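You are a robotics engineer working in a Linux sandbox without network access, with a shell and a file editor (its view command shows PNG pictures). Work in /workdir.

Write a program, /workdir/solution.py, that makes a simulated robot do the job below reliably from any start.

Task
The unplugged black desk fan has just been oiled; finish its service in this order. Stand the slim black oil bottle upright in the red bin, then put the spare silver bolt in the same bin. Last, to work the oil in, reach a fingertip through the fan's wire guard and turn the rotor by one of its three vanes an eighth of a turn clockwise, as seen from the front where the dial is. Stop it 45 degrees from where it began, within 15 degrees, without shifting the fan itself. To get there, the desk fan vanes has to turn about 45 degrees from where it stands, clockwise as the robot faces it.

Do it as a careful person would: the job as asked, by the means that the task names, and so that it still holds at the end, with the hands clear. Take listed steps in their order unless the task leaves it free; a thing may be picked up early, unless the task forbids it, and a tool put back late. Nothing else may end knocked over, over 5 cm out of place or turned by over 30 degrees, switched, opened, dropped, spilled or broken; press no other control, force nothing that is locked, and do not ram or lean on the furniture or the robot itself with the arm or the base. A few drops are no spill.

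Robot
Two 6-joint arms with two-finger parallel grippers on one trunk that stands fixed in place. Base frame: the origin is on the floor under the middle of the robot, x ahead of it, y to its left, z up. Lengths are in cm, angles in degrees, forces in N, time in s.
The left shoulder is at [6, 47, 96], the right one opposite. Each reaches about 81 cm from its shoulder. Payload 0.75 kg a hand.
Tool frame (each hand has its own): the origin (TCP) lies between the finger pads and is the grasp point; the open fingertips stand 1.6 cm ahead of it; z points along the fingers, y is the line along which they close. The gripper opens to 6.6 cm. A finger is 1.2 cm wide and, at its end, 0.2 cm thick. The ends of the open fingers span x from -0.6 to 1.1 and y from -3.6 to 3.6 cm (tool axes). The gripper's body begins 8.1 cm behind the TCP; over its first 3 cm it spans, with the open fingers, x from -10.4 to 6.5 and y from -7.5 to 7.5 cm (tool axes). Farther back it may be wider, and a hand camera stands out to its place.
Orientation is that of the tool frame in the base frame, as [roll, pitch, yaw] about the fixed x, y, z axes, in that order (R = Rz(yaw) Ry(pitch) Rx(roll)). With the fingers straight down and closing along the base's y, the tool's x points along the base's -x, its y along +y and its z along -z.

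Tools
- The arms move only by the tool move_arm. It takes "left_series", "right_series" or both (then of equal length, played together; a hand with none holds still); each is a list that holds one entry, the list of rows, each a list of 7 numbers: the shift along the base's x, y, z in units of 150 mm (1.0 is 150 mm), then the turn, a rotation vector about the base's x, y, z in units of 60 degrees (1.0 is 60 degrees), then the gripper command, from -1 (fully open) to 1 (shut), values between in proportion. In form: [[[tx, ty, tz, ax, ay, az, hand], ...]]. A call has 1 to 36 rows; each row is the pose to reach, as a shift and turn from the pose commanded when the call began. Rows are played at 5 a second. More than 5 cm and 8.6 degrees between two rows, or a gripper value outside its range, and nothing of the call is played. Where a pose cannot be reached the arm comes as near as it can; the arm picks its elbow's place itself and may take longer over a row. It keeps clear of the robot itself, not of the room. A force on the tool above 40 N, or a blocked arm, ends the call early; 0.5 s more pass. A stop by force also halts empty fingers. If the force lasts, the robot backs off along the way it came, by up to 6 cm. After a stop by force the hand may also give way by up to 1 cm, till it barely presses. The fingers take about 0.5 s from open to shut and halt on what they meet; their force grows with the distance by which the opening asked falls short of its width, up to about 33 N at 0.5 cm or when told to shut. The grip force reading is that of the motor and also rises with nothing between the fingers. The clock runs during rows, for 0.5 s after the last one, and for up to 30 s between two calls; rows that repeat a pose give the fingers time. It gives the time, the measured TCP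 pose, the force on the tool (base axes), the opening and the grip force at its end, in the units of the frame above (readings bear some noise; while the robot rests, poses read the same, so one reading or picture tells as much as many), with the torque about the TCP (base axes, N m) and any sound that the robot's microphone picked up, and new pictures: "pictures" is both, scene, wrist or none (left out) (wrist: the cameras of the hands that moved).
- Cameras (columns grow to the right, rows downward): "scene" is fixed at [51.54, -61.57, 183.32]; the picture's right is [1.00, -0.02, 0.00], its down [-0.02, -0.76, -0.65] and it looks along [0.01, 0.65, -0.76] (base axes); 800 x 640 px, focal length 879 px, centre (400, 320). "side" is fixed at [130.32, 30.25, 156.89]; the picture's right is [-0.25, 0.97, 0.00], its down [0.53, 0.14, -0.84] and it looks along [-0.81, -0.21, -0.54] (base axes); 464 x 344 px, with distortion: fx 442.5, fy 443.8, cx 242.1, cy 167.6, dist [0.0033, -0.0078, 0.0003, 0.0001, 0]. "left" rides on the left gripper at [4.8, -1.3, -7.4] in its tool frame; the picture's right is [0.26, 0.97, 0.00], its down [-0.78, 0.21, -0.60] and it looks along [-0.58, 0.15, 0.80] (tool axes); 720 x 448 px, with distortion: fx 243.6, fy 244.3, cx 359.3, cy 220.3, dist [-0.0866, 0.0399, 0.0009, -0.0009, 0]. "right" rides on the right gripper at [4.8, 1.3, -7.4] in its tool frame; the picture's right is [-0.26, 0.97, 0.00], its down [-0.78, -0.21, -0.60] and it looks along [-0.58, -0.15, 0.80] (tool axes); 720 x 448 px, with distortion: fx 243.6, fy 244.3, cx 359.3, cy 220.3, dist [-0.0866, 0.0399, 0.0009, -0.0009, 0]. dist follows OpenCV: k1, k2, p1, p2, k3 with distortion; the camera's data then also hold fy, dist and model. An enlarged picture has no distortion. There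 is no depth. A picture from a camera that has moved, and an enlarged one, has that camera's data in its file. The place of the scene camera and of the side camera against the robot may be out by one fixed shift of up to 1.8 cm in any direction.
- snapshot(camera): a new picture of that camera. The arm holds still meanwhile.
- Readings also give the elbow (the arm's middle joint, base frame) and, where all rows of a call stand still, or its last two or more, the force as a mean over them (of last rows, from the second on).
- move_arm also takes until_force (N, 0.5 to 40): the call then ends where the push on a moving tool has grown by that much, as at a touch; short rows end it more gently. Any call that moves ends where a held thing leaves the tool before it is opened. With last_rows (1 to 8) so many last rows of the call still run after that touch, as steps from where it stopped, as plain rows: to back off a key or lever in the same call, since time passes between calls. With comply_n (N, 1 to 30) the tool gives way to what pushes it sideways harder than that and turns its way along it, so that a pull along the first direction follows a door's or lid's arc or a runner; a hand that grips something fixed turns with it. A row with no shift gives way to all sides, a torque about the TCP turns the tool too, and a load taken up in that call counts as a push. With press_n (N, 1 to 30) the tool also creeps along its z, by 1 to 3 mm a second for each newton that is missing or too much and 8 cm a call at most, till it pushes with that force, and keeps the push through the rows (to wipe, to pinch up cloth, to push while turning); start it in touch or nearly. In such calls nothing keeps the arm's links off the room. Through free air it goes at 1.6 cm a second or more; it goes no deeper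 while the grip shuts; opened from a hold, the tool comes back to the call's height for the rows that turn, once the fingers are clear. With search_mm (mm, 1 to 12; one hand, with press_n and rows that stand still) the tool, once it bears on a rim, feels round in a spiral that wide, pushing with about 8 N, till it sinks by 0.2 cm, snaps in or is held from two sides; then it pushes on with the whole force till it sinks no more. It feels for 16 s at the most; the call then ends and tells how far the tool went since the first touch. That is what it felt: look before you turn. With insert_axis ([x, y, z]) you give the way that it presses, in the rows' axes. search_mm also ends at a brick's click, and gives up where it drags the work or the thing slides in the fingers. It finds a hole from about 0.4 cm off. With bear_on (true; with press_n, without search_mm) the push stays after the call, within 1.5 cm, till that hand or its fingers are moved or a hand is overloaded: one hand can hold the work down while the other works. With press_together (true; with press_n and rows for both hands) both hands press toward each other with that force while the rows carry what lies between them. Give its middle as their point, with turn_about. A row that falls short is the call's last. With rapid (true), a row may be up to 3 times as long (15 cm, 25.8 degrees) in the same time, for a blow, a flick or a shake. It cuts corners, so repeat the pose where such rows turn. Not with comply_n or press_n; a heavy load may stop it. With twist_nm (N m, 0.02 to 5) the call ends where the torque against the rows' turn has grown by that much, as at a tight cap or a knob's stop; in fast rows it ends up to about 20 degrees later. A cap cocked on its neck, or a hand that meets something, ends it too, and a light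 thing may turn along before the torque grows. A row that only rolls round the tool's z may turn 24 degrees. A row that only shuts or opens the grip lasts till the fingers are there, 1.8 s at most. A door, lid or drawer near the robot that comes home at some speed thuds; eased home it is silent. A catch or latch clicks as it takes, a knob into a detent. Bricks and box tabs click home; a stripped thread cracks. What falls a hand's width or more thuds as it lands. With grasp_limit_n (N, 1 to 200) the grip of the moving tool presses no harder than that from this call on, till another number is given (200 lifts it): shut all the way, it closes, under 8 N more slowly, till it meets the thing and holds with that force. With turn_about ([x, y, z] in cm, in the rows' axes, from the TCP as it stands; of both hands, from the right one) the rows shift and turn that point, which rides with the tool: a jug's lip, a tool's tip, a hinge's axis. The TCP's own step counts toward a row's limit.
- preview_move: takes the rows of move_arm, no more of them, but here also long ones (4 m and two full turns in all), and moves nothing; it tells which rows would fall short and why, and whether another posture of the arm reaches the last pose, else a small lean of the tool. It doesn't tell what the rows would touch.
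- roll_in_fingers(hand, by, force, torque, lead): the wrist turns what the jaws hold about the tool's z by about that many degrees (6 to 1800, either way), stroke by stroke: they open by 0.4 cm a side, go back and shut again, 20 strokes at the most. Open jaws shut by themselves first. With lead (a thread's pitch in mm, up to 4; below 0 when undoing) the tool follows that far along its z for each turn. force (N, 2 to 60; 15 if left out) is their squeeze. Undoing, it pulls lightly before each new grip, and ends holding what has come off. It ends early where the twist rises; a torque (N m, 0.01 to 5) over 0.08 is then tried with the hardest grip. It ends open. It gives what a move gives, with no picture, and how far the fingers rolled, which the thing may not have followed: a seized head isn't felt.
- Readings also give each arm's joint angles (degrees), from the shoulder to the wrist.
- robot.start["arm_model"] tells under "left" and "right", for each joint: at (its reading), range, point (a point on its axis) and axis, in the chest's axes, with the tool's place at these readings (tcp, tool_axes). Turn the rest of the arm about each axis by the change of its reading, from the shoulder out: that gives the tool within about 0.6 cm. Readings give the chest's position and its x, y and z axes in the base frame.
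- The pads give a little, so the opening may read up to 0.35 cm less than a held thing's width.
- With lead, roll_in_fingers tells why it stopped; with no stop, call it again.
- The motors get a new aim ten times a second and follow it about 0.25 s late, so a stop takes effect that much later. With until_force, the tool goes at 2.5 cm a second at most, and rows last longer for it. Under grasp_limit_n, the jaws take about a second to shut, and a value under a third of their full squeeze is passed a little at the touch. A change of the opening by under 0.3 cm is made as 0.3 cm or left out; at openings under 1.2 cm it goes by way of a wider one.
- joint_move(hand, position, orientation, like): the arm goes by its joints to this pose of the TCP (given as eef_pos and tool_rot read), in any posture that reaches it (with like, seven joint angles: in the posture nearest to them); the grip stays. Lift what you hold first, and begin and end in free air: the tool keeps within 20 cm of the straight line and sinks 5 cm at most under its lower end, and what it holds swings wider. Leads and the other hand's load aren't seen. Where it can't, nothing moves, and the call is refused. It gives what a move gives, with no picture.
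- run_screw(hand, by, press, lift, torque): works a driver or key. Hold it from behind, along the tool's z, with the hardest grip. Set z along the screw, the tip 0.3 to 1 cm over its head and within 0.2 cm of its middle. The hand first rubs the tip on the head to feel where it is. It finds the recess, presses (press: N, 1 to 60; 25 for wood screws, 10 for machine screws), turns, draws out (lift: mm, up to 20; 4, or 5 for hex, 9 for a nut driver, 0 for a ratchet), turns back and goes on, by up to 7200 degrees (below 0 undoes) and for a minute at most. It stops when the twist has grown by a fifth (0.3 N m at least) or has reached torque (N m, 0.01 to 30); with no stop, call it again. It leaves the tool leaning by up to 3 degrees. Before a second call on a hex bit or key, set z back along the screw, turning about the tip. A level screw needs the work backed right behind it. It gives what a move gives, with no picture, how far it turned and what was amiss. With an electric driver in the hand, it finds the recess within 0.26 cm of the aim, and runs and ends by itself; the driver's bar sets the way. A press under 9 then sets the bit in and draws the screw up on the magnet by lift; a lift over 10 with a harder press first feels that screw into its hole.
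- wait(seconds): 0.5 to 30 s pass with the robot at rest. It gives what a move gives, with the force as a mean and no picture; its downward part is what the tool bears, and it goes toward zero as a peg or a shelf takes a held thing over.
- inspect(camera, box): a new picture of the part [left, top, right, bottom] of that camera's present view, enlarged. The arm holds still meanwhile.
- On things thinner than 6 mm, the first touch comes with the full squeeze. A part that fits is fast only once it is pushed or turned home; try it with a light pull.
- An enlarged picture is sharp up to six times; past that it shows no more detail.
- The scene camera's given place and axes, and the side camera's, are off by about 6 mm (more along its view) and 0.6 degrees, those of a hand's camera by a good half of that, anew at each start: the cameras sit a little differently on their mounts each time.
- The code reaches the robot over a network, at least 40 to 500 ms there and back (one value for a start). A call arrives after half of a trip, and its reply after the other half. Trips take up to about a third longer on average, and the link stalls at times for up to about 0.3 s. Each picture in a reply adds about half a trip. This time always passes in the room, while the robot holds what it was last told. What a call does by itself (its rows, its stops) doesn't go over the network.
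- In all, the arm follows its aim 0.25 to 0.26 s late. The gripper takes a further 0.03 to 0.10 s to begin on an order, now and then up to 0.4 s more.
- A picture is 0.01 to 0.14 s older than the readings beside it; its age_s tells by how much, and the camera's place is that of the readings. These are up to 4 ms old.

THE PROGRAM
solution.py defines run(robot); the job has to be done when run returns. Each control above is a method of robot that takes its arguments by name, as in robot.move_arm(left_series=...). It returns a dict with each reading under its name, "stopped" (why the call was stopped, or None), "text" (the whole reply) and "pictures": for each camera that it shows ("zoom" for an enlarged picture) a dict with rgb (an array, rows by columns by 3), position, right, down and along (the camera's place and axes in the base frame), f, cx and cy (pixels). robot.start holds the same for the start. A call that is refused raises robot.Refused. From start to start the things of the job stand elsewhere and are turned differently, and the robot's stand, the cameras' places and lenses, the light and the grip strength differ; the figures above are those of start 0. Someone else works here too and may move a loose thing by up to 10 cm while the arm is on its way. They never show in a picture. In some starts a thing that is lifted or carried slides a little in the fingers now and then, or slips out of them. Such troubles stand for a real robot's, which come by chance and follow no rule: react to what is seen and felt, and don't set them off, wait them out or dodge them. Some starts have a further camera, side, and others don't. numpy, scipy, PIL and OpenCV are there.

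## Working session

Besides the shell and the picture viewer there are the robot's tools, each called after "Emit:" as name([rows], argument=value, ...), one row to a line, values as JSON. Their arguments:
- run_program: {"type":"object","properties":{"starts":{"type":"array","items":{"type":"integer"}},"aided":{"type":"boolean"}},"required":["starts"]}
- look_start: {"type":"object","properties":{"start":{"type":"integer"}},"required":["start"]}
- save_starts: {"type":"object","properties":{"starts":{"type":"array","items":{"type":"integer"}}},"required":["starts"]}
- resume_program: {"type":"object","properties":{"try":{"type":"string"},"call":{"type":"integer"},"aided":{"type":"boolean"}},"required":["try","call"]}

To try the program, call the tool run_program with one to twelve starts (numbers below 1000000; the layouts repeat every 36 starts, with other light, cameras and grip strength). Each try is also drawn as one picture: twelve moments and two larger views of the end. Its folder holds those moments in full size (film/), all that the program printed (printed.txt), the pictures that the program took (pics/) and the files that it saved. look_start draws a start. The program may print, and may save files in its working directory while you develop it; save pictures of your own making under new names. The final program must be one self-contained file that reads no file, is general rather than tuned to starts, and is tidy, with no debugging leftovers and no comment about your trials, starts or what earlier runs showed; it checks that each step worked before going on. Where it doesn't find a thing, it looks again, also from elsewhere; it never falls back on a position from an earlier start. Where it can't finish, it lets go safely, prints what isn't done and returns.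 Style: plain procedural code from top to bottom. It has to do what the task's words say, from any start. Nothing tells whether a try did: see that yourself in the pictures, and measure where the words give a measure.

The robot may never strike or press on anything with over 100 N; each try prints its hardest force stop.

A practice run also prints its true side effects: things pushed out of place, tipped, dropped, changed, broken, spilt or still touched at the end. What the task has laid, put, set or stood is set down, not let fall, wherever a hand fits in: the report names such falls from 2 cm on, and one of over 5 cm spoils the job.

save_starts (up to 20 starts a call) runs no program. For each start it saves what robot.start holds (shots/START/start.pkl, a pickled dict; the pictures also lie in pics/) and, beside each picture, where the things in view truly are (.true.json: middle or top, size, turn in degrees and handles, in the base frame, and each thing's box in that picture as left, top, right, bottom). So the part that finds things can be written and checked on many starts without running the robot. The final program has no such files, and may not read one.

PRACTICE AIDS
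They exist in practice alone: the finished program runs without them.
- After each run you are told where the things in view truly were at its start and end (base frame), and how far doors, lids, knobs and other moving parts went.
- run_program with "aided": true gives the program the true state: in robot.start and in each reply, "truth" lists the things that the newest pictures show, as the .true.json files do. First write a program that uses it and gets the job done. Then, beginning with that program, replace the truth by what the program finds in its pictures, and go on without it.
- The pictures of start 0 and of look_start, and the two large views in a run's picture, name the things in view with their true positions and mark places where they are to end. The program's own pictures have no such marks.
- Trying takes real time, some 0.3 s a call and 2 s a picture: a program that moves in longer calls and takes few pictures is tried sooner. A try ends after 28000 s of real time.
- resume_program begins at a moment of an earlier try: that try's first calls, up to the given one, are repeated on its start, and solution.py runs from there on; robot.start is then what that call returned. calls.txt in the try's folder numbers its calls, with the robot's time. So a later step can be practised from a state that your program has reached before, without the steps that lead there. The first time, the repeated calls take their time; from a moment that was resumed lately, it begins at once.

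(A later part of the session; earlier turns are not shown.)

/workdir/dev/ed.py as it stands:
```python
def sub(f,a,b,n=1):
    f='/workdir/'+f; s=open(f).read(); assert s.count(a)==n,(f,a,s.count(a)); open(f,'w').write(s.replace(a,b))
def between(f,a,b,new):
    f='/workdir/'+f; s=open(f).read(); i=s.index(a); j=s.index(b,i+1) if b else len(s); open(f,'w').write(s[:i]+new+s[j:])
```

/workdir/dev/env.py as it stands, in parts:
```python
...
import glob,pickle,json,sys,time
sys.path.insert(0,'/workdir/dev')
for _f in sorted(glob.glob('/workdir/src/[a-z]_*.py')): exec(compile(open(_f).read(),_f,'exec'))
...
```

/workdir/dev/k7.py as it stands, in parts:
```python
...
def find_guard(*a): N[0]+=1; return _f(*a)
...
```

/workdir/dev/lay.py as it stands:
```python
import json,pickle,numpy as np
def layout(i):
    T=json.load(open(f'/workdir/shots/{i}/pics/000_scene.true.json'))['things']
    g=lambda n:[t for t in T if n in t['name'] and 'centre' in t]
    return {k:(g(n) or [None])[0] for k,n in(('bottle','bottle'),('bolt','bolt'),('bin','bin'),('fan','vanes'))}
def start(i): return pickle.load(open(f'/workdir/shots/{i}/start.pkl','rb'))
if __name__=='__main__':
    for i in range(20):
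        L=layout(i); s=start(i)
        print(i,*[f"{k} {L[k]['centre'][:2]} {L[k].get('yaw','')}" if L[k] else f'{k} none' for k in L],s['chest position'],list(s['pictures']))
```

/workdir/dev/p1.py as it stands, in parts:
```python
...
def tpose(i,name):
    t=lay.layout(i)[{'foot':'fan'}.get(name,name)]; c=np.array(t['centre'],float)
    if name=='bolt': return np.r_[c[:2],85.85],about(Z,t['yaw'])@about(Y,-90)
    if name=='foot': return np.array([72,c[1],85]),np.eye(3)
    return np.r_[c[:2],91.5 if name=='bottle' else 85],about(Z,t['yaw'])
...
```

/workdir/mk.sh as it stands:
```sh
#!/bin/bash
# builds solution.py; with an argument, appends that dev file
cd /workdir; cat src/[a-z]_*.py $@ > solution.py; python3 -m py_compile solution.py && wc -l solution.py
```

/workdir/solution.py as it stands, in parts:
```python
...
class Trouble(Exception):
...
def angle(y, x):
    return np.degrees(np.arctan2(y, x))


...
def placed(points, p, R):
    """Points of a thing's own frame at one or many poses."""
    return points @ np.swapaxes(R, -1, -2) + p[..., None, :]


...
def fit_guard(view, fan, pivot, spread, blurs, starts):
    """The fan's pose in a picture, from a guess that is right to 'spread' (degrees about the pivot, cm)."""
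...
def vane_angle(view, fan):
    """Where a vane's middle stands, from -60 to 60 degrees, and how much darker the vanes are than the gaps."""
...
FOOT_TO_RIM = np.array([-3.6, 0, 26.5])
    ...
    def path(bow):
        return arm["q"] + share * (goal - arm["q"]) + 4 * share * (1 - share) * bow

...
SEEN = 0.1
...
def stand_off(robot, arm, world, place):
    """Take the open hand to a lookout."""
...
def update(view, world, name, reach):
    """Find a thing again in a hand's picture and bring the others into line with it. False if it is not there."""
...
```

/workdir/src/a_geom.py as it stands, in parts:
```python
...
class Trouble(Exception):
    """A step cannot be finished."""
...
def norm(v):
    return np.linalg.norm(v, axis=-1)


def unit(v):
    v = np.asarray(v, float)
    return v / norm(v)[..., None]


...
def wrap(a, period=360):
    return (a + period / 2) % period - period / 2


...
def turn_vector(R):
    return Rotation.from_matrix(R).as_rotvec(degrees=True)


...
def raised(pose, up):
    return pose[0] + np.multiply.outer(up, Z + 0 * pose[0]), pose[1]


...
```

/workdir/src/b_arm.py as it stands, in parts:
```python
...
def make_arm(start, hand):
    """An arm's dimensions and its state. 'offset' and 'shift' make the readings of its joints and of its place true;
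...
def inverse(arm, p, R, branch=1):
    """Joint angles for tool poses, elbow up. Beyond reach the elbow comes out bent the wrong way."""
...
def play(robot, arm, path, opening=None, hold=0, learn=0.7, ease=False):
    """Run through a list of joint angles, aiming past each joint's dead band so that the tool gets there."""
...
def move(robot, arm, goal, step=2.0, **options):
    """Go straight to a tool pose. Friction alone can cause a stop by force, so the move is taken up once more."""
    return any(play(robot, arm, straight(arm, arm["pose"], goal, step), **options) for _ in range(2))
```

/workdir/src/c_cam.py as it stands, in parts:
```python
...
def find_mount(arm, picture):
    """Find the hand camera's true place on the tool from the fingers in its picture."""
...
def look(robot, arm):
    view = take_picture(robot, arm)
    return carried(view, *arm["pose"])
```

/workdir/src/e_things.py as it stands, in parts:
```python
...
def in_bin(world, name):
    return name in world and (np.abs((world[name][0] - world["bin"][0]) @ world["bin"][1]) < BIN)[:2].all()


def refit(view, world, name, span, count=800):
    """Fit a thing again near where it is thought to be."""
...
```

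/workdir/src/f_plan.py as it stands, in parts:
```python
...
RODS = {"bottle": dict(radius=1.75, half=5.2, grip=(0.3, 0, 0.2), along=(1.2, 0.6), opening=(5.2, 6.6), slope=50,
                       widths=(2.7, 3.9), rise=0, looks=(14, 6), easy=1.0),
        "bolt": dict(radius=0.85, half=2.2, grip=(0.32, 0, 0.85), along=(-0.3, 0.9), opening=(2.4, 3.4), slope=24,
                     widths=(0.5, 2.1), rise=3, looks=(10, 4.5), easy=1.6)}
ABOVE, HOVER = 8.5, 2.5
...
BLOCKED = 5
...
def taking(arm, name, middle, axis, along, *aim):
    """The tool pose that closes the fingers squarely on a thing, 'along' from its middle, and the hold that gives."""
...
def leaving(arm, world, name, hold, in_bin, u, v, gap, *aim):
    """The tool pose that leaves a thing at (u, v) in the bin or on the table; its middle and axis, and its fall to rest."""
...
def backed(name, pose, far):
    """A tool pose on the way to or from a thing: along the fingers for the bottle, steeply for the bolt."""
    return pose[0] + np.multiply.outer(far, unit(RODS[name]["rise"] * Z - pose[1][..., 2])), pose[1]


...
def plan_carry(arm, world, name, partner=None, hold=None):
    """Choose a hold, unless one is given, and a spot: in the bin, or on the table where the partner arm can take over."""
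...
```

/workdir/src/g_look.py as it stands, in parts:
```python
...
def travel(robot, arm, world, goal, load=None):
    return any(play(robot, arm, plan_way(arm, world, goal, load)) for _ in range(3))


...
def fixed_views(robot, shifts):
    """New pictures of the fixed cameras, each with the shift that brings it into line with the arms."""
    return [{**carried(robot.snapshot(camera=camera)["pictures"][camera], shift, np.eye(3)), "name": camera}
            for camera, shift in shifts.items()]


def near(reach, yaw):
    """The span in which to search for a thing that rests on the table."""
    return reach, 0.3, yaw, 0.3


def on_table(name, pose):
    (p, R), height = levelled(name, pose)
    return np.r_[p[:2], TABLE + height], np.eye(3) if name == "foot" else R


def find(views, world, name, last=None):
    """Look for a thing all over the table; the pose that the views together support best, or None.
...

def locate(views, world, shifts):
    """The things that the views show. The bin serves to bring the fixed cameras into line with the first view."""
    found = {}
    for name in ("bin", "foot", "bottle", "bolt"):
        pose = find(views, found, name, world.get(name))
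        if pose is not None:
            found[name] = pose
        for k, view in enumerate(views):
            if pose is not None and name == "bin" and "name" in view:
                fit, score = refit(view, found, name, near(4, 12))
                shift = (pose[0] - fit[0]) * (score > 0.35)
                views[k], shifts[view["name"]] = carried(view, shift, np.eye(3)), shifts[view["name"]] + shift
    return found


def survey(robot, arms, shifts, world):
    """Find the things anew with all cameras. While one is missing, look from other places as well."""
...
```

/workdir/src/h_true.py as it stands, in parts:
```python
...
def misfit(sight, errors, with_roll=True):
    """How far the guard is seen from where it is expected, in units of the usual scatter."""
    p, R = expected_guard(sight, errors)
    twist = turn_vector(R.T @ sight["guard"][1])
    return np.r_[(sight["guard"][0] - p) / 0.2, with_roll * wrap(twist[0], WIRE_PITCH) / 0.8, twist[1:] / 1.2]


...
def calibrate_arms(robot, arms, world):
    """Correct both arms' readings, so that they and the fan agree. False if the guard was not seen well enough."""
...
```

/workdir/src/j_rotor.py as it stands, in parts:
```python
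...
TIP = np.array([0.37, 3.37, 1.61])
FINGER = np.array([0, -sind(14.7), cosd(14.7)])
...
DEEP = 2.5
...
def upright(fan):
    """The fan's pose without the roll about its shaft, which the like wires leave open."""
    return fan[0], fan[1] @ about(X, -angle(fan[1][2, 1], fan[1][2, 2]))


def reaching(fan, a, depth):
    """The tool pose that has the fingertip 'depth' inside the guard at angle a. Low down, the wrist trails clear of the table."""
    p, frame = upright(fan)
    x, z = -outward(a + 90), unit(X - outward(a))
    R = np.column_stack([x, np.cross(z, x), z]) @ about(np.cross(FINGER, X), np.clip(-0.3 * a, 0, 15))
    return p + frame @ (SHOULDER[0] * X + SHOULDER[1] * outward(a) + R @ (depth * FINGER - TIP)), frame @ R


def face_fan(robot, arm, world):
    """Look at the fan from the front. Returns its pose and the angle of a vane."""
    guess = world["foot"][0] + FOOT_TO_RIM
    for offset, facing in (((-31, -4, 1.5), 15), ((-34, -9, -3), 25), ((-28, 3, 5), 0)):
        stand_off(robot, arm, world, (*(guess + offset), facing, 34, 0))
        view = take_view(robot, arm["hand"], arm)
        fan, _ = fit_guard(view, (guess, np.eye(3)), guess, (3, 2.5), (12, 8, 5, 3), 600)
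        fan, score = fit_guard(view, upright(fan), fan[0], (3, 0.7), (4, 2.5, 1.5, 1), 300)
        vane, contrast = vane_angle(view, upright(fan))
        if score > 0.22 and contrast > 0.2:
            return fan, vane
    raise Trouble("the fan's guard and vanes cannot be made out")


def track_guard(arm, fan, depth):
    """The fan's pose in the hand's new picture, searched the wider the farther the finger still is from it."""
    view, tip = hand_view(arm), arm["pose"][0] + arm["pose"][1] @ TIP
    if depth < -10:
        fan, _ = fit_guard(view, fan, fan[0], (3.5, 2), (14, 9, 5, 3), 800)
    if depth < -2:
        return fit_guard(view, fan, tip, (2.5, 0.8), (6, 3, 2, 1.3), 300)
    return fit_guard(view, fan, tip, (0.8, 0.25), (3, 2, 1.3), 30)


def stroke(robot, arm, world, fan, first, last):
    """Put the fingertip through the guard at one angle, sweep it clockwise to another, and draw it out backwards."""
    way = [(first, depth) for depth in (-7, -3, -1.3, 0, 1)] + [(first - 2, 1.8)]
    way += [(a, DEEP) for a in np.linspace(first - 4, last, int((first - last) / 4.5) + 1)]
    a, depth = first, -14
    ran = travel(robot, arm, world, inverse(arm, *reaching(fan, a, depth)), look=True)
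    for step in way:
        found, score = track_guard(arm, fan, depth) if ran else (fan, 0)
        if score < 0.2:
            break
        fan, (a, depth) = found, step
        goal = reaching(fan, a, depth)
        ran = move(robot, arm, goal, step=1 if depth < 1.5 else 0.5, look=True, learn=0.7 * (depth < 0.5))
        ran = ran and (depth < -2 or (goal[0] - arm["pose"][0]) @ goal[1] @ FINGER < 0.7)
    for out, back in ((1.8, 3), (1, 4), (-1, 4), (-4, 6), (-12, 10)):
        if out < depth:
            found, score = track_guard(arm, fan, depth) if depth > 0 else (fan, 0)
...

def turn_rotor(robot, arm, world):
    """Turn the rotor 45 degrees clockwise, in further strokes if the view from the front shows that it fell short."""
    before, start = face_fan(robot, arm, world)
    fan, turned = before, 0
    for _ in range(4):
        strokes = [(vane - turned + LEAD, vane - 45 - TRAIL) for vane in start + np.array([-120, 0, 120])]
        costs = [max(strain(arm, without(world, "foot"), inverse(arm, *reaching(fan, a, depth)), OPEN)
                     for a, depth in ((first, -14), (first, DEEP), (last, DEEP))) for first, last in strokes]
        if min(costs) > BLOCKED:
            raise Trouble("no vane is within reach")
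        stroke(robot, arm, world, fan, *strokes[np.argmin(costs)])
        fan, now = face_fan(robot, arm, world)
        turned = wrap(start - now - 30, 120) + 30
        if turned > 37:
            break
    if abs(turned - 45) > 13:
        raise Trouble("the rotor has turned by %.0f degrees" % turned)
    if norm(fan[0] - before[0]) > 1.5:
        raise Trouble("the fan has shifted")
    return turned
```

```bash
cd /workdir && cat > src/i_carry.py <<'EOF'
# ---------------------------------------------------------------- bottle and bolt

def holding(arm, name):
    low, high = RODS[name]["widths"]
    return low < arm["width"] < high


def touch_down(robot, arm, pose, low):
    """Creep down toward a height over a pose. Returns the height at which the hand is held up, or None."""
    heights, stops, held_up = [arm["pose"][0][2] - pose[0][2]], 0, False
    for aim in np.linspace(heights[0], low, int(abs(heights[0] - low) / 0.4) + 2)[1:]:
        stops += not play(robot, arm, [inverse(arm, *raised(pose, aim))], learn=0)
        heights.append(arm["pose"][0][2] - pose[0][2])
        held_up = stops > 1 or (heights[-1] > aim + 0.8 and heights[-3:][0] - heights[-1] < 0.25)
        if held_up:
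            break
    play(robot, arm, [arm["q"]], learn=0, ease=True)
    return heights[-1] if held_up else None


def let_go(robot, arm, name):
    """Open a little and draw back."""
    play(robot, arm, [arm["q"]], opening=max(arm["opening"], RODS[name]["opening"][0]), hold=3, learn=0)
    pose = arm["pose"]
    move(robot, arm, backed(name, pose, 4), step=0.7, learn=0)
    move(robot, arm, backed(name, pose, 12), step=1.5)


def held_pose(arm, hold):
    p, R = arm["pose"]
    side = unit(np.cross(Y, hold[1]))
    return p + R @ hold[0], R @ np.column_stack([side, np.cross(hold[1], side), hold[1]])


def hold_of(arm, pose):
    """The hold on a thing at a pose, once the fingers have centred it."""
    p, R = arm["pose"]
    return R.T @ (pose[0] - p) * [1, 0, 1], unit(R.T @ pose[1][:, 2] * [1, 0, 1])


def choose_plan(arms, world, name, failed):
    """The best way to the bin: straight there if that is easy, else by way of a spot where the other arm takes over."""
    def burden(plan):
        return plan["cost"] + failed.count(plan["arm"]["hand"])

    plans = [plan_carry(arm, world, name) for arm in arms.values()]
    for arm, partner in (("right", "left"), ("left", "left"), ("left", "right")):
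        if min(map(burden, plans)) > (RODS[name]["easy"] if arm == "right" else BLOCKED):
            plans.append(plan_carry(arms[arm], world, name, arms[partner]))
    return min((plan for plan in plans if plan["cost"] < BLOCKED), key=burden, default=None)


def still_there(robot, arm, world, name):
    """Find a thing more exactly with the hand's camera. False if it is no longer where it was."""
    pose, score = refit(look(robot, arm), world, name, near(2.5, 20), 1500)
    if score < 0.7 * SEEN[name] or norm(pose[0] - world[name][0]) > 2:
        return False
    world[name] = on_table(name, pose)
    return True


def pick_up(robot, plan, world, name):
    """Close in on a thing look by look, grip it and lift it. Returns the load, or None."""
    arm, rod = plan["arm"], RODS[name]

    def grip_pose():
        return taking(arm, name, world[name][0], world[name][1][:, 2], *plan["x"][:4])[0]

    far, close = rod["looks"]
    if not (travel(robot, arm, world, inverse(arm, *backed(name, grip_pose(), far))) and still_there(robot, arm, world, name)):
        return None
    ready = (move(robot, arm, backed(name, grip_pose(), close), step=1.2, opening=rod["opening"][1])
             and still_there(robot, arm, world, name)
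             and move(robot, arm, backed(name, grip_pose(), 2), step=0.7))
    if ready and name == "bolt":
        ready = abs(touch_down(robot, arm, grip_pose(), -2) or 0) < 0.8
    elif ready:
        ready = move(robot, arm, grip_pose(), step=0.5)
    if ready:
        load = dict(name=name, hold=hold_of(arm, world[name]))
        play(robot, arm, [arm["q"]], opening=0, hold=3, learn=0)
        if holding(arm, name):
            move(robot, arm, raised(arm["pose"], 3), step=0.7, learn=0)
        if holding(arm, name):
            return load
    let_go(robot, arm, name)
    return None


def watch(robot, arms, shifts, arm):
    """What the other hand's camera and the fixed ones see of a hand at work."""
    return [look(robot, other) for other in arms.values() if other is not arm] + fixed_views(robot, shifts)


def bin_moved(views, world):
    """Whether the bin now stands elsewhere; if so, its new pose is noted."""
    pose = find(views, {}, "bin", world["bin"])
    if pose is None:
        return False
    swing = wrap(turn_vector(pose[1] @ world["bin"][1].T)[2], 180)
    if norm(pose[0] - world["bin"][0]) < 1.2 and abs(swing) < 7:
        return False
    world.update(locate(views, world, None))
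    return True


def put_down(robot, arms, shifts, plan, world, load):
    """Carry the load to its spot and set it down. If the bin will not take it, it goes on the table."""
    arm, name = plan["arm"], load["name"]
    for partner in [plan["partner"]] * 3 + [arm]:
        world.pop(name, None)
        plan = plan_carry(arm, world, name, partner, load["hold"])
        if plan["cost"] > BLOCKED and partner is not arm:
            continue
        spot = leaving(arm, world, name, load["hold"], partner is None, *plan["x"][4:10])[0]
        there = travel(robot, arm, world, inverse(arm, *raised(spot, ABOVE if partner is None else 4)), load)
        if not holding(arm, name):
            return
        if partner is None and bin_moved(watch(robot, arms, shifts, arm), world) or not there:
            continue
        height = touch_down(robot, arm, spot, -3 - plan["x"][6] if name == "bottle" or partner else -1)
        if height is None or height < 2.5 or partner is not None:
            break
        move(robot, arm, raised(spot, ABOVE), step=0.8, learn=0)
    else:
        touch_down(robot, arm, arm["pose"], -15)
    world[name] = held_pose(arm, load["hold"])
    let_go(robot, arm, name)


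def is_put_away(world, name):
    return "bin" in world and in_bin(world, name) and (name == "bolt" or world[name][1][2, 2] > 0.9)


def fill_bin(robot, arms, shifts, world):
    """Bring first the bottle, then the bolt into the bin, and see after each carry how the things stand."""
    failed = []
    for _ in range(10):
        survey(robot, arms, shifts, world)
        name = "bolt" if is_put_away(world, "bottle") else "bottle"
        if is_put_away(world, name):
            return
        for needed, words in (("bin", "red bin"), ("foot", "fan"), (name, name)):
            if needed not in world:
                raise Trouble("no camera shows the " + words)
        plan = choose_plan(arms, world, name, failed)
        if plan is None:
            raise Trouble("neither arm has room to bring the %s to the bin" % name)
        load = pick_up(robot, plan, world, name)
        if load is None:
            failed.append(plan["arm"]["hand"])
        else:
            failed.clear()
            put_down(robot, arms, shifts, plan, world, load)
    raise Trouble("the %s does not stay in the bin" % name)


EOF
cat > src/z_run.py <<'EOF'
def get_ready(robot, arms, shifts, world):
    """Find the hand cameras' places and the fan, and calibrate the arms on it."""
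    pictures = robot.start["pictures"]
    for hand, arm in arms.items():
        find_mount(arm, pictures[hand])
    world.update(locate([{**pictures[camera], "name": camera} for camera in shifts], world, shifts))
    for _ in range(3):
        if "foot" in world and calibrate_arms(robot, arms, world):
            return
        survey(robot, arms, shifts, world)
    raise Trouble("the fan's guard cannot be made out")


def run(robot):
    arms = {hand: make_arm(robot.start, hand) for hand in ("left", "right")}
    shifts = {camera: np.zeros(3) for camera in ("scene", "side") if camera in robot.start["pictures"]}
    world = {}
    try:
        get_ready(robot, arms, shifts, world)
        fill_bin(robot, arms, shifts, world)
        turned = turn_rotor(robot, arms["right"], world)
        print("Done: bottle and bolt are in the bin, and the rotor has turned by %.0f degrees." % turned)
    except (Trouble, robot.Refused) as trouble:
        steps = ["the %s into the bin" % name for name in RODS if not is_put_away(world, name)] + ["the rotor's turn"]
        print("Not done: %s; %s." % (", ".join(steps), trouble))
EOF
cat dev/x14.py dev/xlib.py
```

```text
def run(robot):
    arm=make_arm(robot.start,'right'); print('cal',calibrate(arm,robot.start['pictures']['right']))
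    fan=(np.array(truth(robot.start,'vanes')['centre']),np.eye(3)); log=[]
    def go(a,tilt,d,wide=False,tag='',learn=0.7):
        nonlocal fan
        goal=slot_pose(fan,a,tilt,d,0); ok=move(robot,arm,goal,step=0.5 if learn<.5 else 1,look=True,learn=learn)
        p,R=arm['pose']; e=R.T@(p+R@TIP-goal[0]-goal[1]@TIP)
        fan,sc=fit_guard(hand_view(arm),fan,p+R@TIP,(2.5,.8) if wide else (.8,.25),(6,3,2,1.3) if wide else (3,2,1.3),300 if wide else 30)
        t=truth(arm['reply'],'vanes'); tip,ax,g=gaps(fan,arm['pose'])
        print(tag,'' if ok else 'STOP','a %d d %.1f'%(a,d),'err',e,'sc %.2f'%sc,'tip',tip,'ax %.1f'%ax,'gaps',g,'fan',fan[0],'true',t['pivot'],t['axis'],t['now'])
        log.append((tag,(a,tilt,d),arm['pose'],fan,sc,arm['reply']))
        return t['now']
    q=inverse(arm,*slot_pose(fan,12,45,-9,0)); play(robot,arm,np.linspace(arm['q'],q,25)[1:])
    go(12,45,-6,True); go(12,45,-3,True)
    for d in(-1.5,0,1): go(12,45,d,tag='in')
    go(10,45,1.8,tag='in',learn=0); go(8,45,2.5,tag='in',learn=0)
    for a in np.arange(4,-45,-4):
        if go(a,45,2.5,tag='cw',learn=0)>45: break
    for d in(1.8,1,-1,-4): go(a,45,d,tag='out',learn=0)
    pickle.dump((arm['mount'],log),open('log.pkl','wb'))
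import pickle
np.set_printoptions(precision=2,suppress=True,linewidth=200)
TIP=np.array([.32,3.37,1.6]); FAX=np.array([0,-sind(14.7),cosd(14.7)]); FN=np.array([0,-cosd(14.7),-sind(14.7)])
def truth(r,name): return [t for t in r['truth'] if name in t['name'] and 'centre' in t][0]
def section(fan,pts):
    Q=(np.array(pts)-fan[0])@fan[1]; return np.stack([Q[...,0],np.hypot(Q[...,1],Q[...,2]),angle(Q[...,2],-Q[...,1])],-1)
def slot_pose(fan,a,tilt,d,side,M=(-2.78,11.87)):
    z=cosd(tilt)*X-sind(tilt)*outward(a); x=-outward(a+90); R=np.column_stack([x,np.cross(z,x),z])
    return fan[0]+fan[1]@(M[0]*X+M[1]*outward(a)+R@(d*FAX+side*FN-TIP)),fan[1]@R
def gaps(fan,pose):
    p,R=pose; tip=section(fan,p+R@TIP); back=section(fan,p+R@(TIP-3*FAX)); ax=angle(back[1]-tip[1],tip[0]-back[0])
    u=np.array([cosd(ax),-sind(ax)]); n=np.array([sind(ax),cosd(ax)]); D=np.array([-3.4,11.45])-tip[:2]; C=np.array([-2.16,12.29])-tip[:2]
    return tip,ax,np.array([-D@n-.09+.158*D@u,C@n-.09+.158*C@u])
```

```bash
cd /workdir && cat > /tmp/e5.py <<'EOF'
import sys; sys.path.insert(0,'/workdir/dev')
from ed import *
sub('src/i_carry.py','def bin_moved(views, world):','def bin_moved(views, shifts, world):')
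sub('src/i_carry.py','locate(views, world, None)','locate(views, world, shifts)')
sub('src/i_carry.py','bin_moved(watch(robot, arms, shifts, arm), world)','bin_moved(watch(robot, arms, shifts, arm), shifts, world)')
between('src/j_rotor.py','def face_fan','def turn_rotor','''def face_fan(robot, arm, world):
    """Look at the fan from the front. Returns its pose and the angle of a vane."""
    guess = world["foot"][0] + FOOT_TO_RIM
    for offset, facing in (((-31, -4, 1.5), 15), ((-34, -9, -3), 25), ((-28, 3, 5), 0)):
        stand_off(robot, arm, world, (*(guess + offset), facing, 34, 0))
        view = look(robot, arm)
        fan, score = find_guard(view, (guess, np.eye(3)), guess)
        vane, contrast = vane_angle(view, upright(fan))
        if score > 0.25 and contrast > 0.2:
            return fan, vane
    raise Trouble("the fan's guard and vanes cannot be made out")


def track_guard(robot, arm, fan, depth):
    """The fan's pose in a new picture of the hand, searched the wider the farther the finger still is from it."""
    view, tip = look(robot, arm), arm["pose"][0] + arm["pose"][1] @ TIP
    if depth < -2:
        return fit_guard(view, fan, tip, (2, 0.7), (6, 3, 2, 1.3), 300)
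    return fit_guard(view, fan, tip, (0.8, 0.25), (3, 2, 1.3), 30)


def stroke(robot, arm, world, fan, first, last):
    """Put the fingertip through the guard at one angle, sweep it clockwise to another, and draw it out backwards."""
    way = [(first, depth) for depth in (-3, -1.3, 0, 1)] + [(first - 2, 1.8)]
    way += [(a, DEEP) for a in np.linspace(first - 4, last, int((first - last) / 5.5) + 1)]
    a, depth = first, -7
    ran = (travel(robot, arm, world, inverse(arm, *reaching(fan, a, -14)))
           and move(robot, arm, reaching(fan, a, depth), step=1))
    for step in way:
        found, score = track_guard(robot, arm, fan, depth) if ran else (fan, 0)
        if score < 0.2:
            break
        fan, (a, depth) = found, step
        goal = reaching(fan, a, depth)
        ran = move(robot, arm, goal, step=1 if depth < 1.5 else 0.5, learn=0.7 * (depth < 0.5))
        ran = ran and (depth < -2 or (goal[0] - arm["pose"][0]) @ goal[1] @ FINGER < 0.7)
    for out, back in ((1.8, 3), (1, 4), (-1, 4), (-4, 6), (-12, 10)):
        if out < depth:
            found, score = track_guard(robot, arm, fan, depth) if depth > 0 else (fan, 0)
            fan, a, depth = found if score > 0.2 else fan, min(a + back, first), out
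            move(robot, arm, reaching(fan, a, depth), step=0.5 if depth > -2 else 1.5, learn=0)


''')
sub('src/z_run.py','def get_ready','# ---------------------------------------------------------------- the job\n\ndef get_ready')
EOF
python3 /tmp/e5.py
cat > dev/trace.py <<'EOF'


# ================= dev tracing (not part of the solution)
import pickle, time, functools, traceback
np.set_printoptions(precision=1, suppress=True, linewidth=220)
LOG = []; STATE = dict(truth=None, calls=0, t=0, arms={}, world={}, load=None, tag='', reply=None)
def _tr(name):
    key = {'foot': 'vanes'}.get(name, name)
    c = [t for t in STATE['truth'] or [] if key in t['name'] and 'centre' in t and ('rework' in t['name'] or name != 'bin')]
    return c[0] if c else None
def _err(name, pose):
    t = _tr(name)
    if t is None: return '%s' % pose[0]
    c = np.array(t['centre']) + {'bin': [0, 0, -3], 'foot': [3.6, 0, -26.5]}.get(name, 0)
    return '%s d%s' % (pose[0], pose[0] - c)
OUT = []; T0 = time.time()
def say(*a): OUT.append(' '.join(map(str, ('[%d %.0fs]' % (STATE['calls'], STATE['t']),) + a)))
class Spy:
    def __init__(s, r): s.r = r; s.start = r.start; s.Refused = r.Refused; STATE['truth'] = r.start.get('truth')
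    def __getattr__(s, k):
        def f(*a, **kw):
            rep = getattr(s.r, k)(*a, **kw); STATE['calls'] += 1; STATE['t'] = rep.get('time_s', STATE['t'])
            STATE['pics'] = STATE.get('pics', 0) + len(rep.get('pictures') or {})
            if k == 'move_arm': STATE['reply'] = rep
            if rep.get('truth'): STATE['truth'] = rep['truth']
            if rep.get('stopped') or 'out of reach' in rep['text']: say('STOP', rep.get('stopped'), rep['text'][:160].replace('\n', ' '))
            for line in rep['text'].split('\n'):
                if 'sound' in line.lower() or 'heard' in line.lower(): say('SOUND', line[:120])
            return rep
        return f
def _keep(tag, view, **kw):
    v = {k: x for k, x in view.items() if k != 'colours'}
    v['rgb'] = cv2.imencode('.png', v['rgb'])[1]
    arms = {h: {k: a[k] for k in ('q', 'pose', 'width', 'shoulder', 'offset', 'shift')} for h, a in STATE['arms'].items()}
    LOG.append(dict(tag=tag, call=STATE['calls'], view=v, truth=STATE['truth'], arms=arms, world=dict(STATE['world']), load=STATE['load'] and dict(STATE['load']), **kw))
def _wrap(name, after=None, before=None):
    if name not in globals(): return
    f = globals()[name]
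    def g(*a, **k):
        pre = before(*a, **k) if before else None
        r = f(*a, **k)
        if after: after(r, pre, *a, **k)
        return r
    globals()[name] = g
def _tag(name): return lambda *a, **k: STATE.update(tag=name)
for _n in ('survey', 'still_there', 'watch', 'face_fan', 'track_guard'): _wrap(_n, before=_tag(_n))
_wrap('get_ready', before=lambda robot, arms, shifts, world: STATE.update(arms=arms, world=world))
_wrap('look', lambda r, pre, robot, arm: _keep(STATE['tag'], r, hand=arm['hand']))
_wrap('fixed_views', lambda r, pre, *a: [_keep(STATE['tag'], v) for v in r])
def _explain(r, pre, sights):
    for g in sights: _keep('guard', g['view'], hand=g['arm']['hand'], q=g['q'], rim=g['rim'], guard=g.get('guard'), score=g['score'])
    say('CAL', *['%d(%.0f)' % (100 * g['score'], norm(misfit(g, r)) if r is not None and 'guard' in g else -1) for g in sights], r, r is not None and _err('foot', (sights[0]['rim'] + r[18:] * [1, 1, 0] - FOOT_TO_RIM,)))
_wrap('explain_sights', _explain)
_scores = []
_wrap('refit', lambda r, pre, v, w, n, *a, **k: _scores.append('%.2f' % r[1]))
def _find(r, pre, views, w, n, last=None):
    if r: _scores.clear(); [refit(v, {**w, n: r}, n, near(2 + 2 * (n == 'bin'), 12), 200) for v in views]
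    say(' find', n, r and _err(n, r), '' if not r or n == 'foot' else 'yaw %.0f' % angle(*r[1][1::-1, 0 if r[1][2, 2] > .7 else 2]), 'LYING' * bool(r and n == 'bottle' and r[1][2, 2] < .7), *_scores[-len(views):]); _scores.clear()
_wrap('find', _find)
_wrap('still_there', lambda r, pre, robot, arm, w, n: say(' still', n, r, _err(n, w[n]), 'moved', w[n][0] - pre[0], _scores[-1]), lambda robot, arm, w, n: w[n])
_wrap('plan_carry', lambda r, pre, arm, w, n, *a, **k: say(' plan', n, arm['hand'], 'relay' if r['partner'] else 'direct', '%.2f' % r['cost'], r['x'][:10].round(1)) if r['cost'] < 5 or len(a) > 1 else 0)
def _tips(arm): return placed(np.array([(x, s * arm['width'] / 2, 1.61) for x in (.86, -.11) for s in (1, -1)]), *arm['pose'])[:, 2].min()
_wrap('touch_down', lambda r, pre, robot, arm, pose, *a: say(' touch', r and round(r, 2), 'off', arm['pose'][0] - pose[0], 'tips z %.2f' % _tips(arm), STATE['reply'][arm['hand'] + '_wrist_force'], 'w', arm['width']))
def _picked(r, pre, robot, plan, w, n):
    STATE['load'] = r and {**r, 'hand': plan['arm']['hand']}
    say('PICK', n, r and (r['hold'][0], 'ax %.0f' % angle(r['hold'][1][2], r['hold'][1][0])), 'w', plan['arm']['width'])
_wrap('pick_up', _picked)
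def _watched(r, pre, robot, arms, shifts, arm):
    L = STATE['load']; say(' watch', _err(L['name'], held_pose(arm, L['hold'])), 'tilt', (_tr(L['name']) or {}).get('tilt'), 'w', arm['width'])
_wrap('watch', _watched)
_wrap('put_down', lambda r, pre, robot, arms, shifts, plan, w, l: (say('PUT', l['name'], w.get(l['name'], [None])[0], 'w', plan['arm']['width']), STATE.update(load=None)))
def _track(r, pre, robot, arm, fan, depth):
    t = _tr('foot') or {}; p, R = arm['pose']; Q = (p + R @ TIP - r[0][0]) @ upright(r[0])[1]; LOG[-1].update(fan0=fan, fan=r[0], depth=depth)
    say(' guard d%.1f sc %.2f tip x %.2f r %.2f a %.1f jump %.2f' % (depth, r[1], Q[0], norm(Q[1:]), angle(Q[2], -Q[1]), norm((p + R @ TIP - fan[0]) @ upright(fan)[1] - Q)), 'true', t.get('pivot'), t.get('axis'), t.get('now'))
_wrap('track_guard', _track)
def _face(r, pre, robot, arm, w):
    LOG[-1].update(fan=r[0]); say('FACE', r[0][0], turn_vector(r[0][1]), 'vane', r[1], 'true', (_tr('foot') or {}).get('now'))
_wrap('face_fan', _face)
_run = run
def run(robot):
    try: _run(Spy(robot))
    except Exception: print(traceback.format_exc())
    finally: pickle.dump(LOG, open('log.pkl', 'wb')); open('trace.txt', 'w').write('\n'.join(OUT) + '\n'); print('wall %.0f cpu %.0f pics %d' % (time.time() - T0, time.process_time(), STATE.get('pics', 0)))
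EOF
./mk.sh dev/trace.py; python3 -m pyflakes solution.py 2>/dev/null | head
cat > dev/fake.py <<'EOF'
"""a fake robot that replays nothing but checks the flow for crashes: ideal kinematics, the start's pictures"""
import sys,os,time; sys.path.insert(0,'/workdir'); sys.path.insert(0,'/workdir/dev'); os.chdir('/tmp')
import lay, solution as S, numpy as np
from scipy.spatial.transform import Rotation as Ro
class R:
    class Refused(Exception): pass
    def __init__(s,i):
        s.start=lay.start(i); s.pose={h:[np.array(s.start[h+'_eef_pos']),Ro.from_euler('xyz',s.start[h+'_tool_rot'],degrees=True)] for h in('left','right')}; s.w=dict(left=6.6,right=6.6); s.held=3.4
    def reply(s,cams=()):
        r=dict(stopped=None,text='',pictures={c:s.start['pictures'][c] for c in cams})
        for h,(p,o) in s.pose.items(): r.update({h+'_eef_pos':list(p),h+'_tool_rot':list(o.as_euler('xyz',degrees=True)),h+'_width':s.w[h],h+'_joint angles':[0,0,0,0,0,90,0],h+'_wrist_force':[0,0,0]})
        return r
    def move_arm(s,pictures=None,**k):
        (key,(rows,)),=k.items(); h=key[:-7]; rows=np.array(rows,float); assert len(rows)<=36
        a=np.r_[np.zeros((1,7)),rows]; assert np.linalg.norm(np.diff(a[:,:3],axis=0),axis=1).max()*15<=5
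        s.pose[h]=[s.pose[h][0]+15*rows[-1,:3],Ro.from_rotvec(60*rows[-1,3:6],degrees=True)*s.pose[h][1]]; s.w[h]=(1-rows[-1,6])*3.3 or s.held
        return s.reply([h] if pictures else [])
    def snapshot(s,camera): return s.reply([camera])
r=R(int(sys.argv[1])); import p1
W={n:p1.tpose(int(sys.argv[1]),n) for n in('bottle','bolt','bin','foot')}
_e=S.explain_sights; S.explain_sights=lambda s:0*S.ERROR_SIZES+.3
_l=S.locate
def locate(v,w,sh):
    _l(v[-1:],w,sh) if not w else 0
    return {n:S.on_table(n,w.get(n,W[n])) for n in W}
S.locate=locate; _r=S.refit
def refit(v,w,n,*a): _r(v,w,n,a[0],200); r.held=3.4 if n=='bottle' else .8 if n=='bolt' else r.held; return w[n],.5
S.refit=refit; S.fit_guard=lambda v,f,*a:(f,.5); V=[0,0,-45]; S.vane_angle=lambda *a:(V.pop(1),.5)
_f=S.find; S.find=lambda v,w,n,last=None:(_f(v[-1:],w,n,last),last)[1]
S.run(r); print(open('trace.txt').read()[-3500:])
EOF
time python3 dev/fake.py 3
```

```text
1253 solution.py
Traceback (most recent call last):
  File "/workdir/solution.py", line 1251, in run
    try: _run(Spy(robot))
         ~~~~^^^^^^^^^^^^
  File "/workdir/solution.py", line 1164, in run
    get_ready(robot, arms, shifts, world)
    ~~~~~~~~~^^^^^^^^^^^^^^^^^^^^^^^^^^^^
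  File "/workdir/solution.py", line 1211, in g
    r = f(*a, **k)
  File "/workdir/solution.py", line 1151, in get_ready
    world.update(locate([{**pictures[camera], "name": camera} for camera in shifts], world, shifts))
                 ~~~~~~^^^^^^^^^^^^^^^^^^^^^^^^^^^^^^^^^^^^^^^^^^^^^^^^^^^^^^^^^^^^^^^^^^^^^^^^^^^^
  File "/workdir/dev/fake.py", line 24, in locate
    _l(v[-1:],w,sh) if not w else 0
    ~~^^^^^^^^^^^^^
  File "/workdir/solution.py", line 804, in locate
    pose = find(views, found, name, world.get(name))
  File "/workdir/dev/fake.py", line 29, in <lambda>
    _f=S.find; S.find=lambda v,w,n,last=None:(_f(v[-1:],w,n,last),last)[1]
                                              ~~^^^^^^^^^^^^^^^^^
  File "/workdir/solution.py", line 1211, in g
    r = f(*a, **k)
  File "/workdir/solution.py", line 793, in find
    fits = [refit(view, guess, name, near(3.5, 12)) for view in views]
            ~~~~~^^^^^^^^^^^^^^^^^^^^^^^^^^^^^^^^^^
  File "/workdir/dev/fake.py", line 27, in refit
    def refit(v,w,n,*a): _r(v,w,n,a[0],200); r.held=3.4 if n=='bottle' else .8 if n=='bolt' else r.held; return w[n],.5
                         ~~^^^^^^^^^^^^^^^^
  File "/workdir/solution.py", line 1211, in g
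    r = f(*a, **k)
  File "/workdir/solution.py", line 547, in refit
    if name == "bolt" and in_bin(world, name):
                          ~~~~~~^^^^^^^^^^^^^
  File "/workdir/solution.py", line 541, in in_bin
    return name in world and (np.abs((world[name][0] - world["bin"][0]) @ world["bin"][1]) < BIN)[:2].all()
                                                       ~~~~~^^^^^^^
KeyError: 'bin'

wall 4 cpu 4 pics 0
[0 0s]  find bin [57.44 10.85 85.  ] yaw 114  0.62
[0 0s]  find foot [ 73.69 -27.06  85.  ]   0.19
[0 0s]  find bottle [ 51.7  -15.14  91.5 ] yaw -0  0.32

real	0m4.143s
user	0m4.107s
sys	0m0.270s
```

```bash
cd /workdir && cat > /tmp/e6.py <<'EOF'
import sys; sys.path.insert(0,'/workdir/dev')
from ed import *
sub('src/e_things.py','return name in world and (np.abs(','return {name, "bin"} <= set(world) and (np.abs(')
sub('src/i_carry.py','return "bin" in world and in_bin(world, name) and','return in_bin(world, name) and')
EOF
python3 /tmp/e6.py; ./mk.sh dev/trace.py; time python3 dev/fake.py 3 | cut -c1-170
```

```text
1253 solution.py
Done: bottle and bolt are in the bin, and the rotor has turned by 45 degrees.
wall 49 cpu 50 pics 65
 0.62
[51 0s]  touch 9.48 off [-0.54  0.09 10.33] tips z 103.02 [0, 0, 0] w 3.4
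[52 0s]  plan bottle left direct 0.19 [  1.3   9.4   1.7  74.2  -0.7  -4.7   0.   78.3 -48.1  34.3]
[56 0s]  watch [ 61.67  13.93 100.02] tilt None w 3.4
[56 0s]  find bin [57.44 10.85 85.  ] yaw 114  0.62
[86 0s]  touch None off [-0.26 -0.05 -2.18] tips z 90.53 [0, 0, 0] w 3.4
[89 0s] PUT bottle [61.26 13.75 89.62] w 5.2
[95 0s]  plan bolt right relay 1.27 [  -0.2    5.7    3.6  160.5   52.    -2.9    0.    27.1   -1.1 -110.2]
[97 0s]  still bolt True [ 50.5  -21.2   85.85] moved [0. 0. 0.] -0.37
[99 0s]  still bolt True [ 50.5  -21.2   85.85] moved [0. 0. 0.] -0.20
[111 0s]  touch None off [ 0.37  0.07 -0.86] tips z 84.12 [0, 0, 0] w 3.4
[113 0s] PICK bolt (array([ 0.07, -0.  , -0.06]), 'ax -173') w 0.8
[113 0s]  plan bolt right relay 1.25 [   0.1   50.   -37.2 -114.3   52.    -3.3    0.    24.5    7.8   69.4]
[116 0s]  touch 6.21 off [ 0.2  -0.18  7.31] tips z 91.79 [0, 0, 0] w 0.8
[119 0s] PUT bolt [52.15 -3.47 93.48] w 2.4
[125 0s]  plan bolt left direct 1.40 [  -1.2   33.3   10.4 -180.    -1.5    1.3    0.    21.7    2.9 -143.1]
[127 0s]  still bolt True [52.15 -3.47 85.85] moved [0. 0. 0.] -0.18
[129 0s]  still bolt True [52.15 -3.47 85.85] moved [0. 0. 0.] -0.09
[142 0s]  touch None off [ 0.04 -0.16 -0.75] tips z 84.23 [0, 0, 0] w 3.4
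[144 0s] PICK bolt (array([ 1.62, -0.  ,  0.88]), 'ax 36') w 0.8
[144 0s]  plan bolt left direct 0.87 [ -0.7  79.  -47.9  72.3  -2.6   4.    0.   20.5  -9.2 -85.1]
[149 0s]  watch [54.07  8.65 95.7 ] tilt None w 0.8
[149 0s]  find bin [57.44 10.85 85.  ] yaw 114  0.62
[174 0s]  touch None off [ 0.13 -0.13  0.08] tips z 86.19 [0, 0, 0] w 0.8
[177 0s] PUT bolt [54.4   8.56 87.23] w 2.4
[185 0s] FACE [ 68.4 -25.  111.5] [0. 0. 0.] vane 0 true None
[188 0s]  guard d-7.0 sc 0.50 tip x -8.54 r 15.03 a 9.5 jump 0.00 true None None None
[190 0s]  guard d-3.0 sc 0.50 tip x -5.28 r 13.13 a 11.1 jump 0.00 true None None None
[192 0s]  guard d-1.3 sc 0.50 tip x -3.87 r 12.32 a 11.7 jump 0.00 true None None None
[194 0s]  guard d0.0 sc 0.50 tip x -2.76 r 11.68 a 11.9 jump 0.00 true None None None
[196 0s]  guard d1.0 sc 0.50 tip x -1.90 r 11.18 a 12.0 jump 0.00 true None None None
[198 0s]  guard d1.8 sc 0.50 tip x -1.19 r 10.79 a 10.6 jump 0.00 true None None None
[200 0s]  guard d2.5 sc 0.50 tip x -0.59 r 10.44 a 8.6 jump 0.00 true None None None
[202 0s]  guard d2.5 sc 0.50 tip x -0.84 r 10.47 a -0.5 jump 0.00 true None None None
[204 0s]  guard d2.5 sc 0.50 tip x -0.87 r 10.37 a -6.0 jump 0.00 true None None None
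[206 0s]  guard d2.5 sc 0.50 tip x -0.88 r 10.44 a -11.7 jump 0.00 true None None None
[208 0s]  guard d2.5 sc 0.50 tip x -0.88 r 10.51 a -17.3 jump 0.00 true None None None
[210 0s]  guard d2.5 sc 0.50 tip x -0.89 r 10.58 a -22.9 jump 0.00 true None None None
[212 0s]  guard d2.5 sc 0.50 tip x -0.71 r 10.35 a -25.0 jump 0.00 true None None None
[214 0s]  guard d2.5 sc 0.50 tip x -0.90 r 10.70 a -34.0 jump 0.00 true None None None
[216 0s]  guard d2.5 sc 0.50 tip x -0.72 r 10.36 a -36.6 jump 0.00 true None None None
[218 0s]  guard d2.5 sc 0.50 tip x -0.91 r 10.82 a -45.0 jump 0.00 true None None None
[220 0s]  guard d2.5 sc 0.50 tip x -0.74 r 10.37 a -48.2 jump 0.00 true None None None
[222 0s]  guard d1.8 sc 0.50 tip x -1.73 r 9.77 a -37.3 jump 0.00 true None None None
[224 0s]  guard d1.0 sc 0.50 tip x -2.43 r 10.29 a -32.3 jump 0.00 true None None None
[229 0s] FACE [ 68.4 -25.  111.5] [0. 0. 0.] vane -45 true None

real	0m49.961s
user	0m49.660s
sys	0m0.591s
```

```bash
cd /workdir && sed -i 's/heights\[-1\] > aim + 0.8 and/heights[-1] > aim + 1 and/' src/i_carry.py && ./mk.sh dev/trace.py
```

```text
1253 solution.py
```

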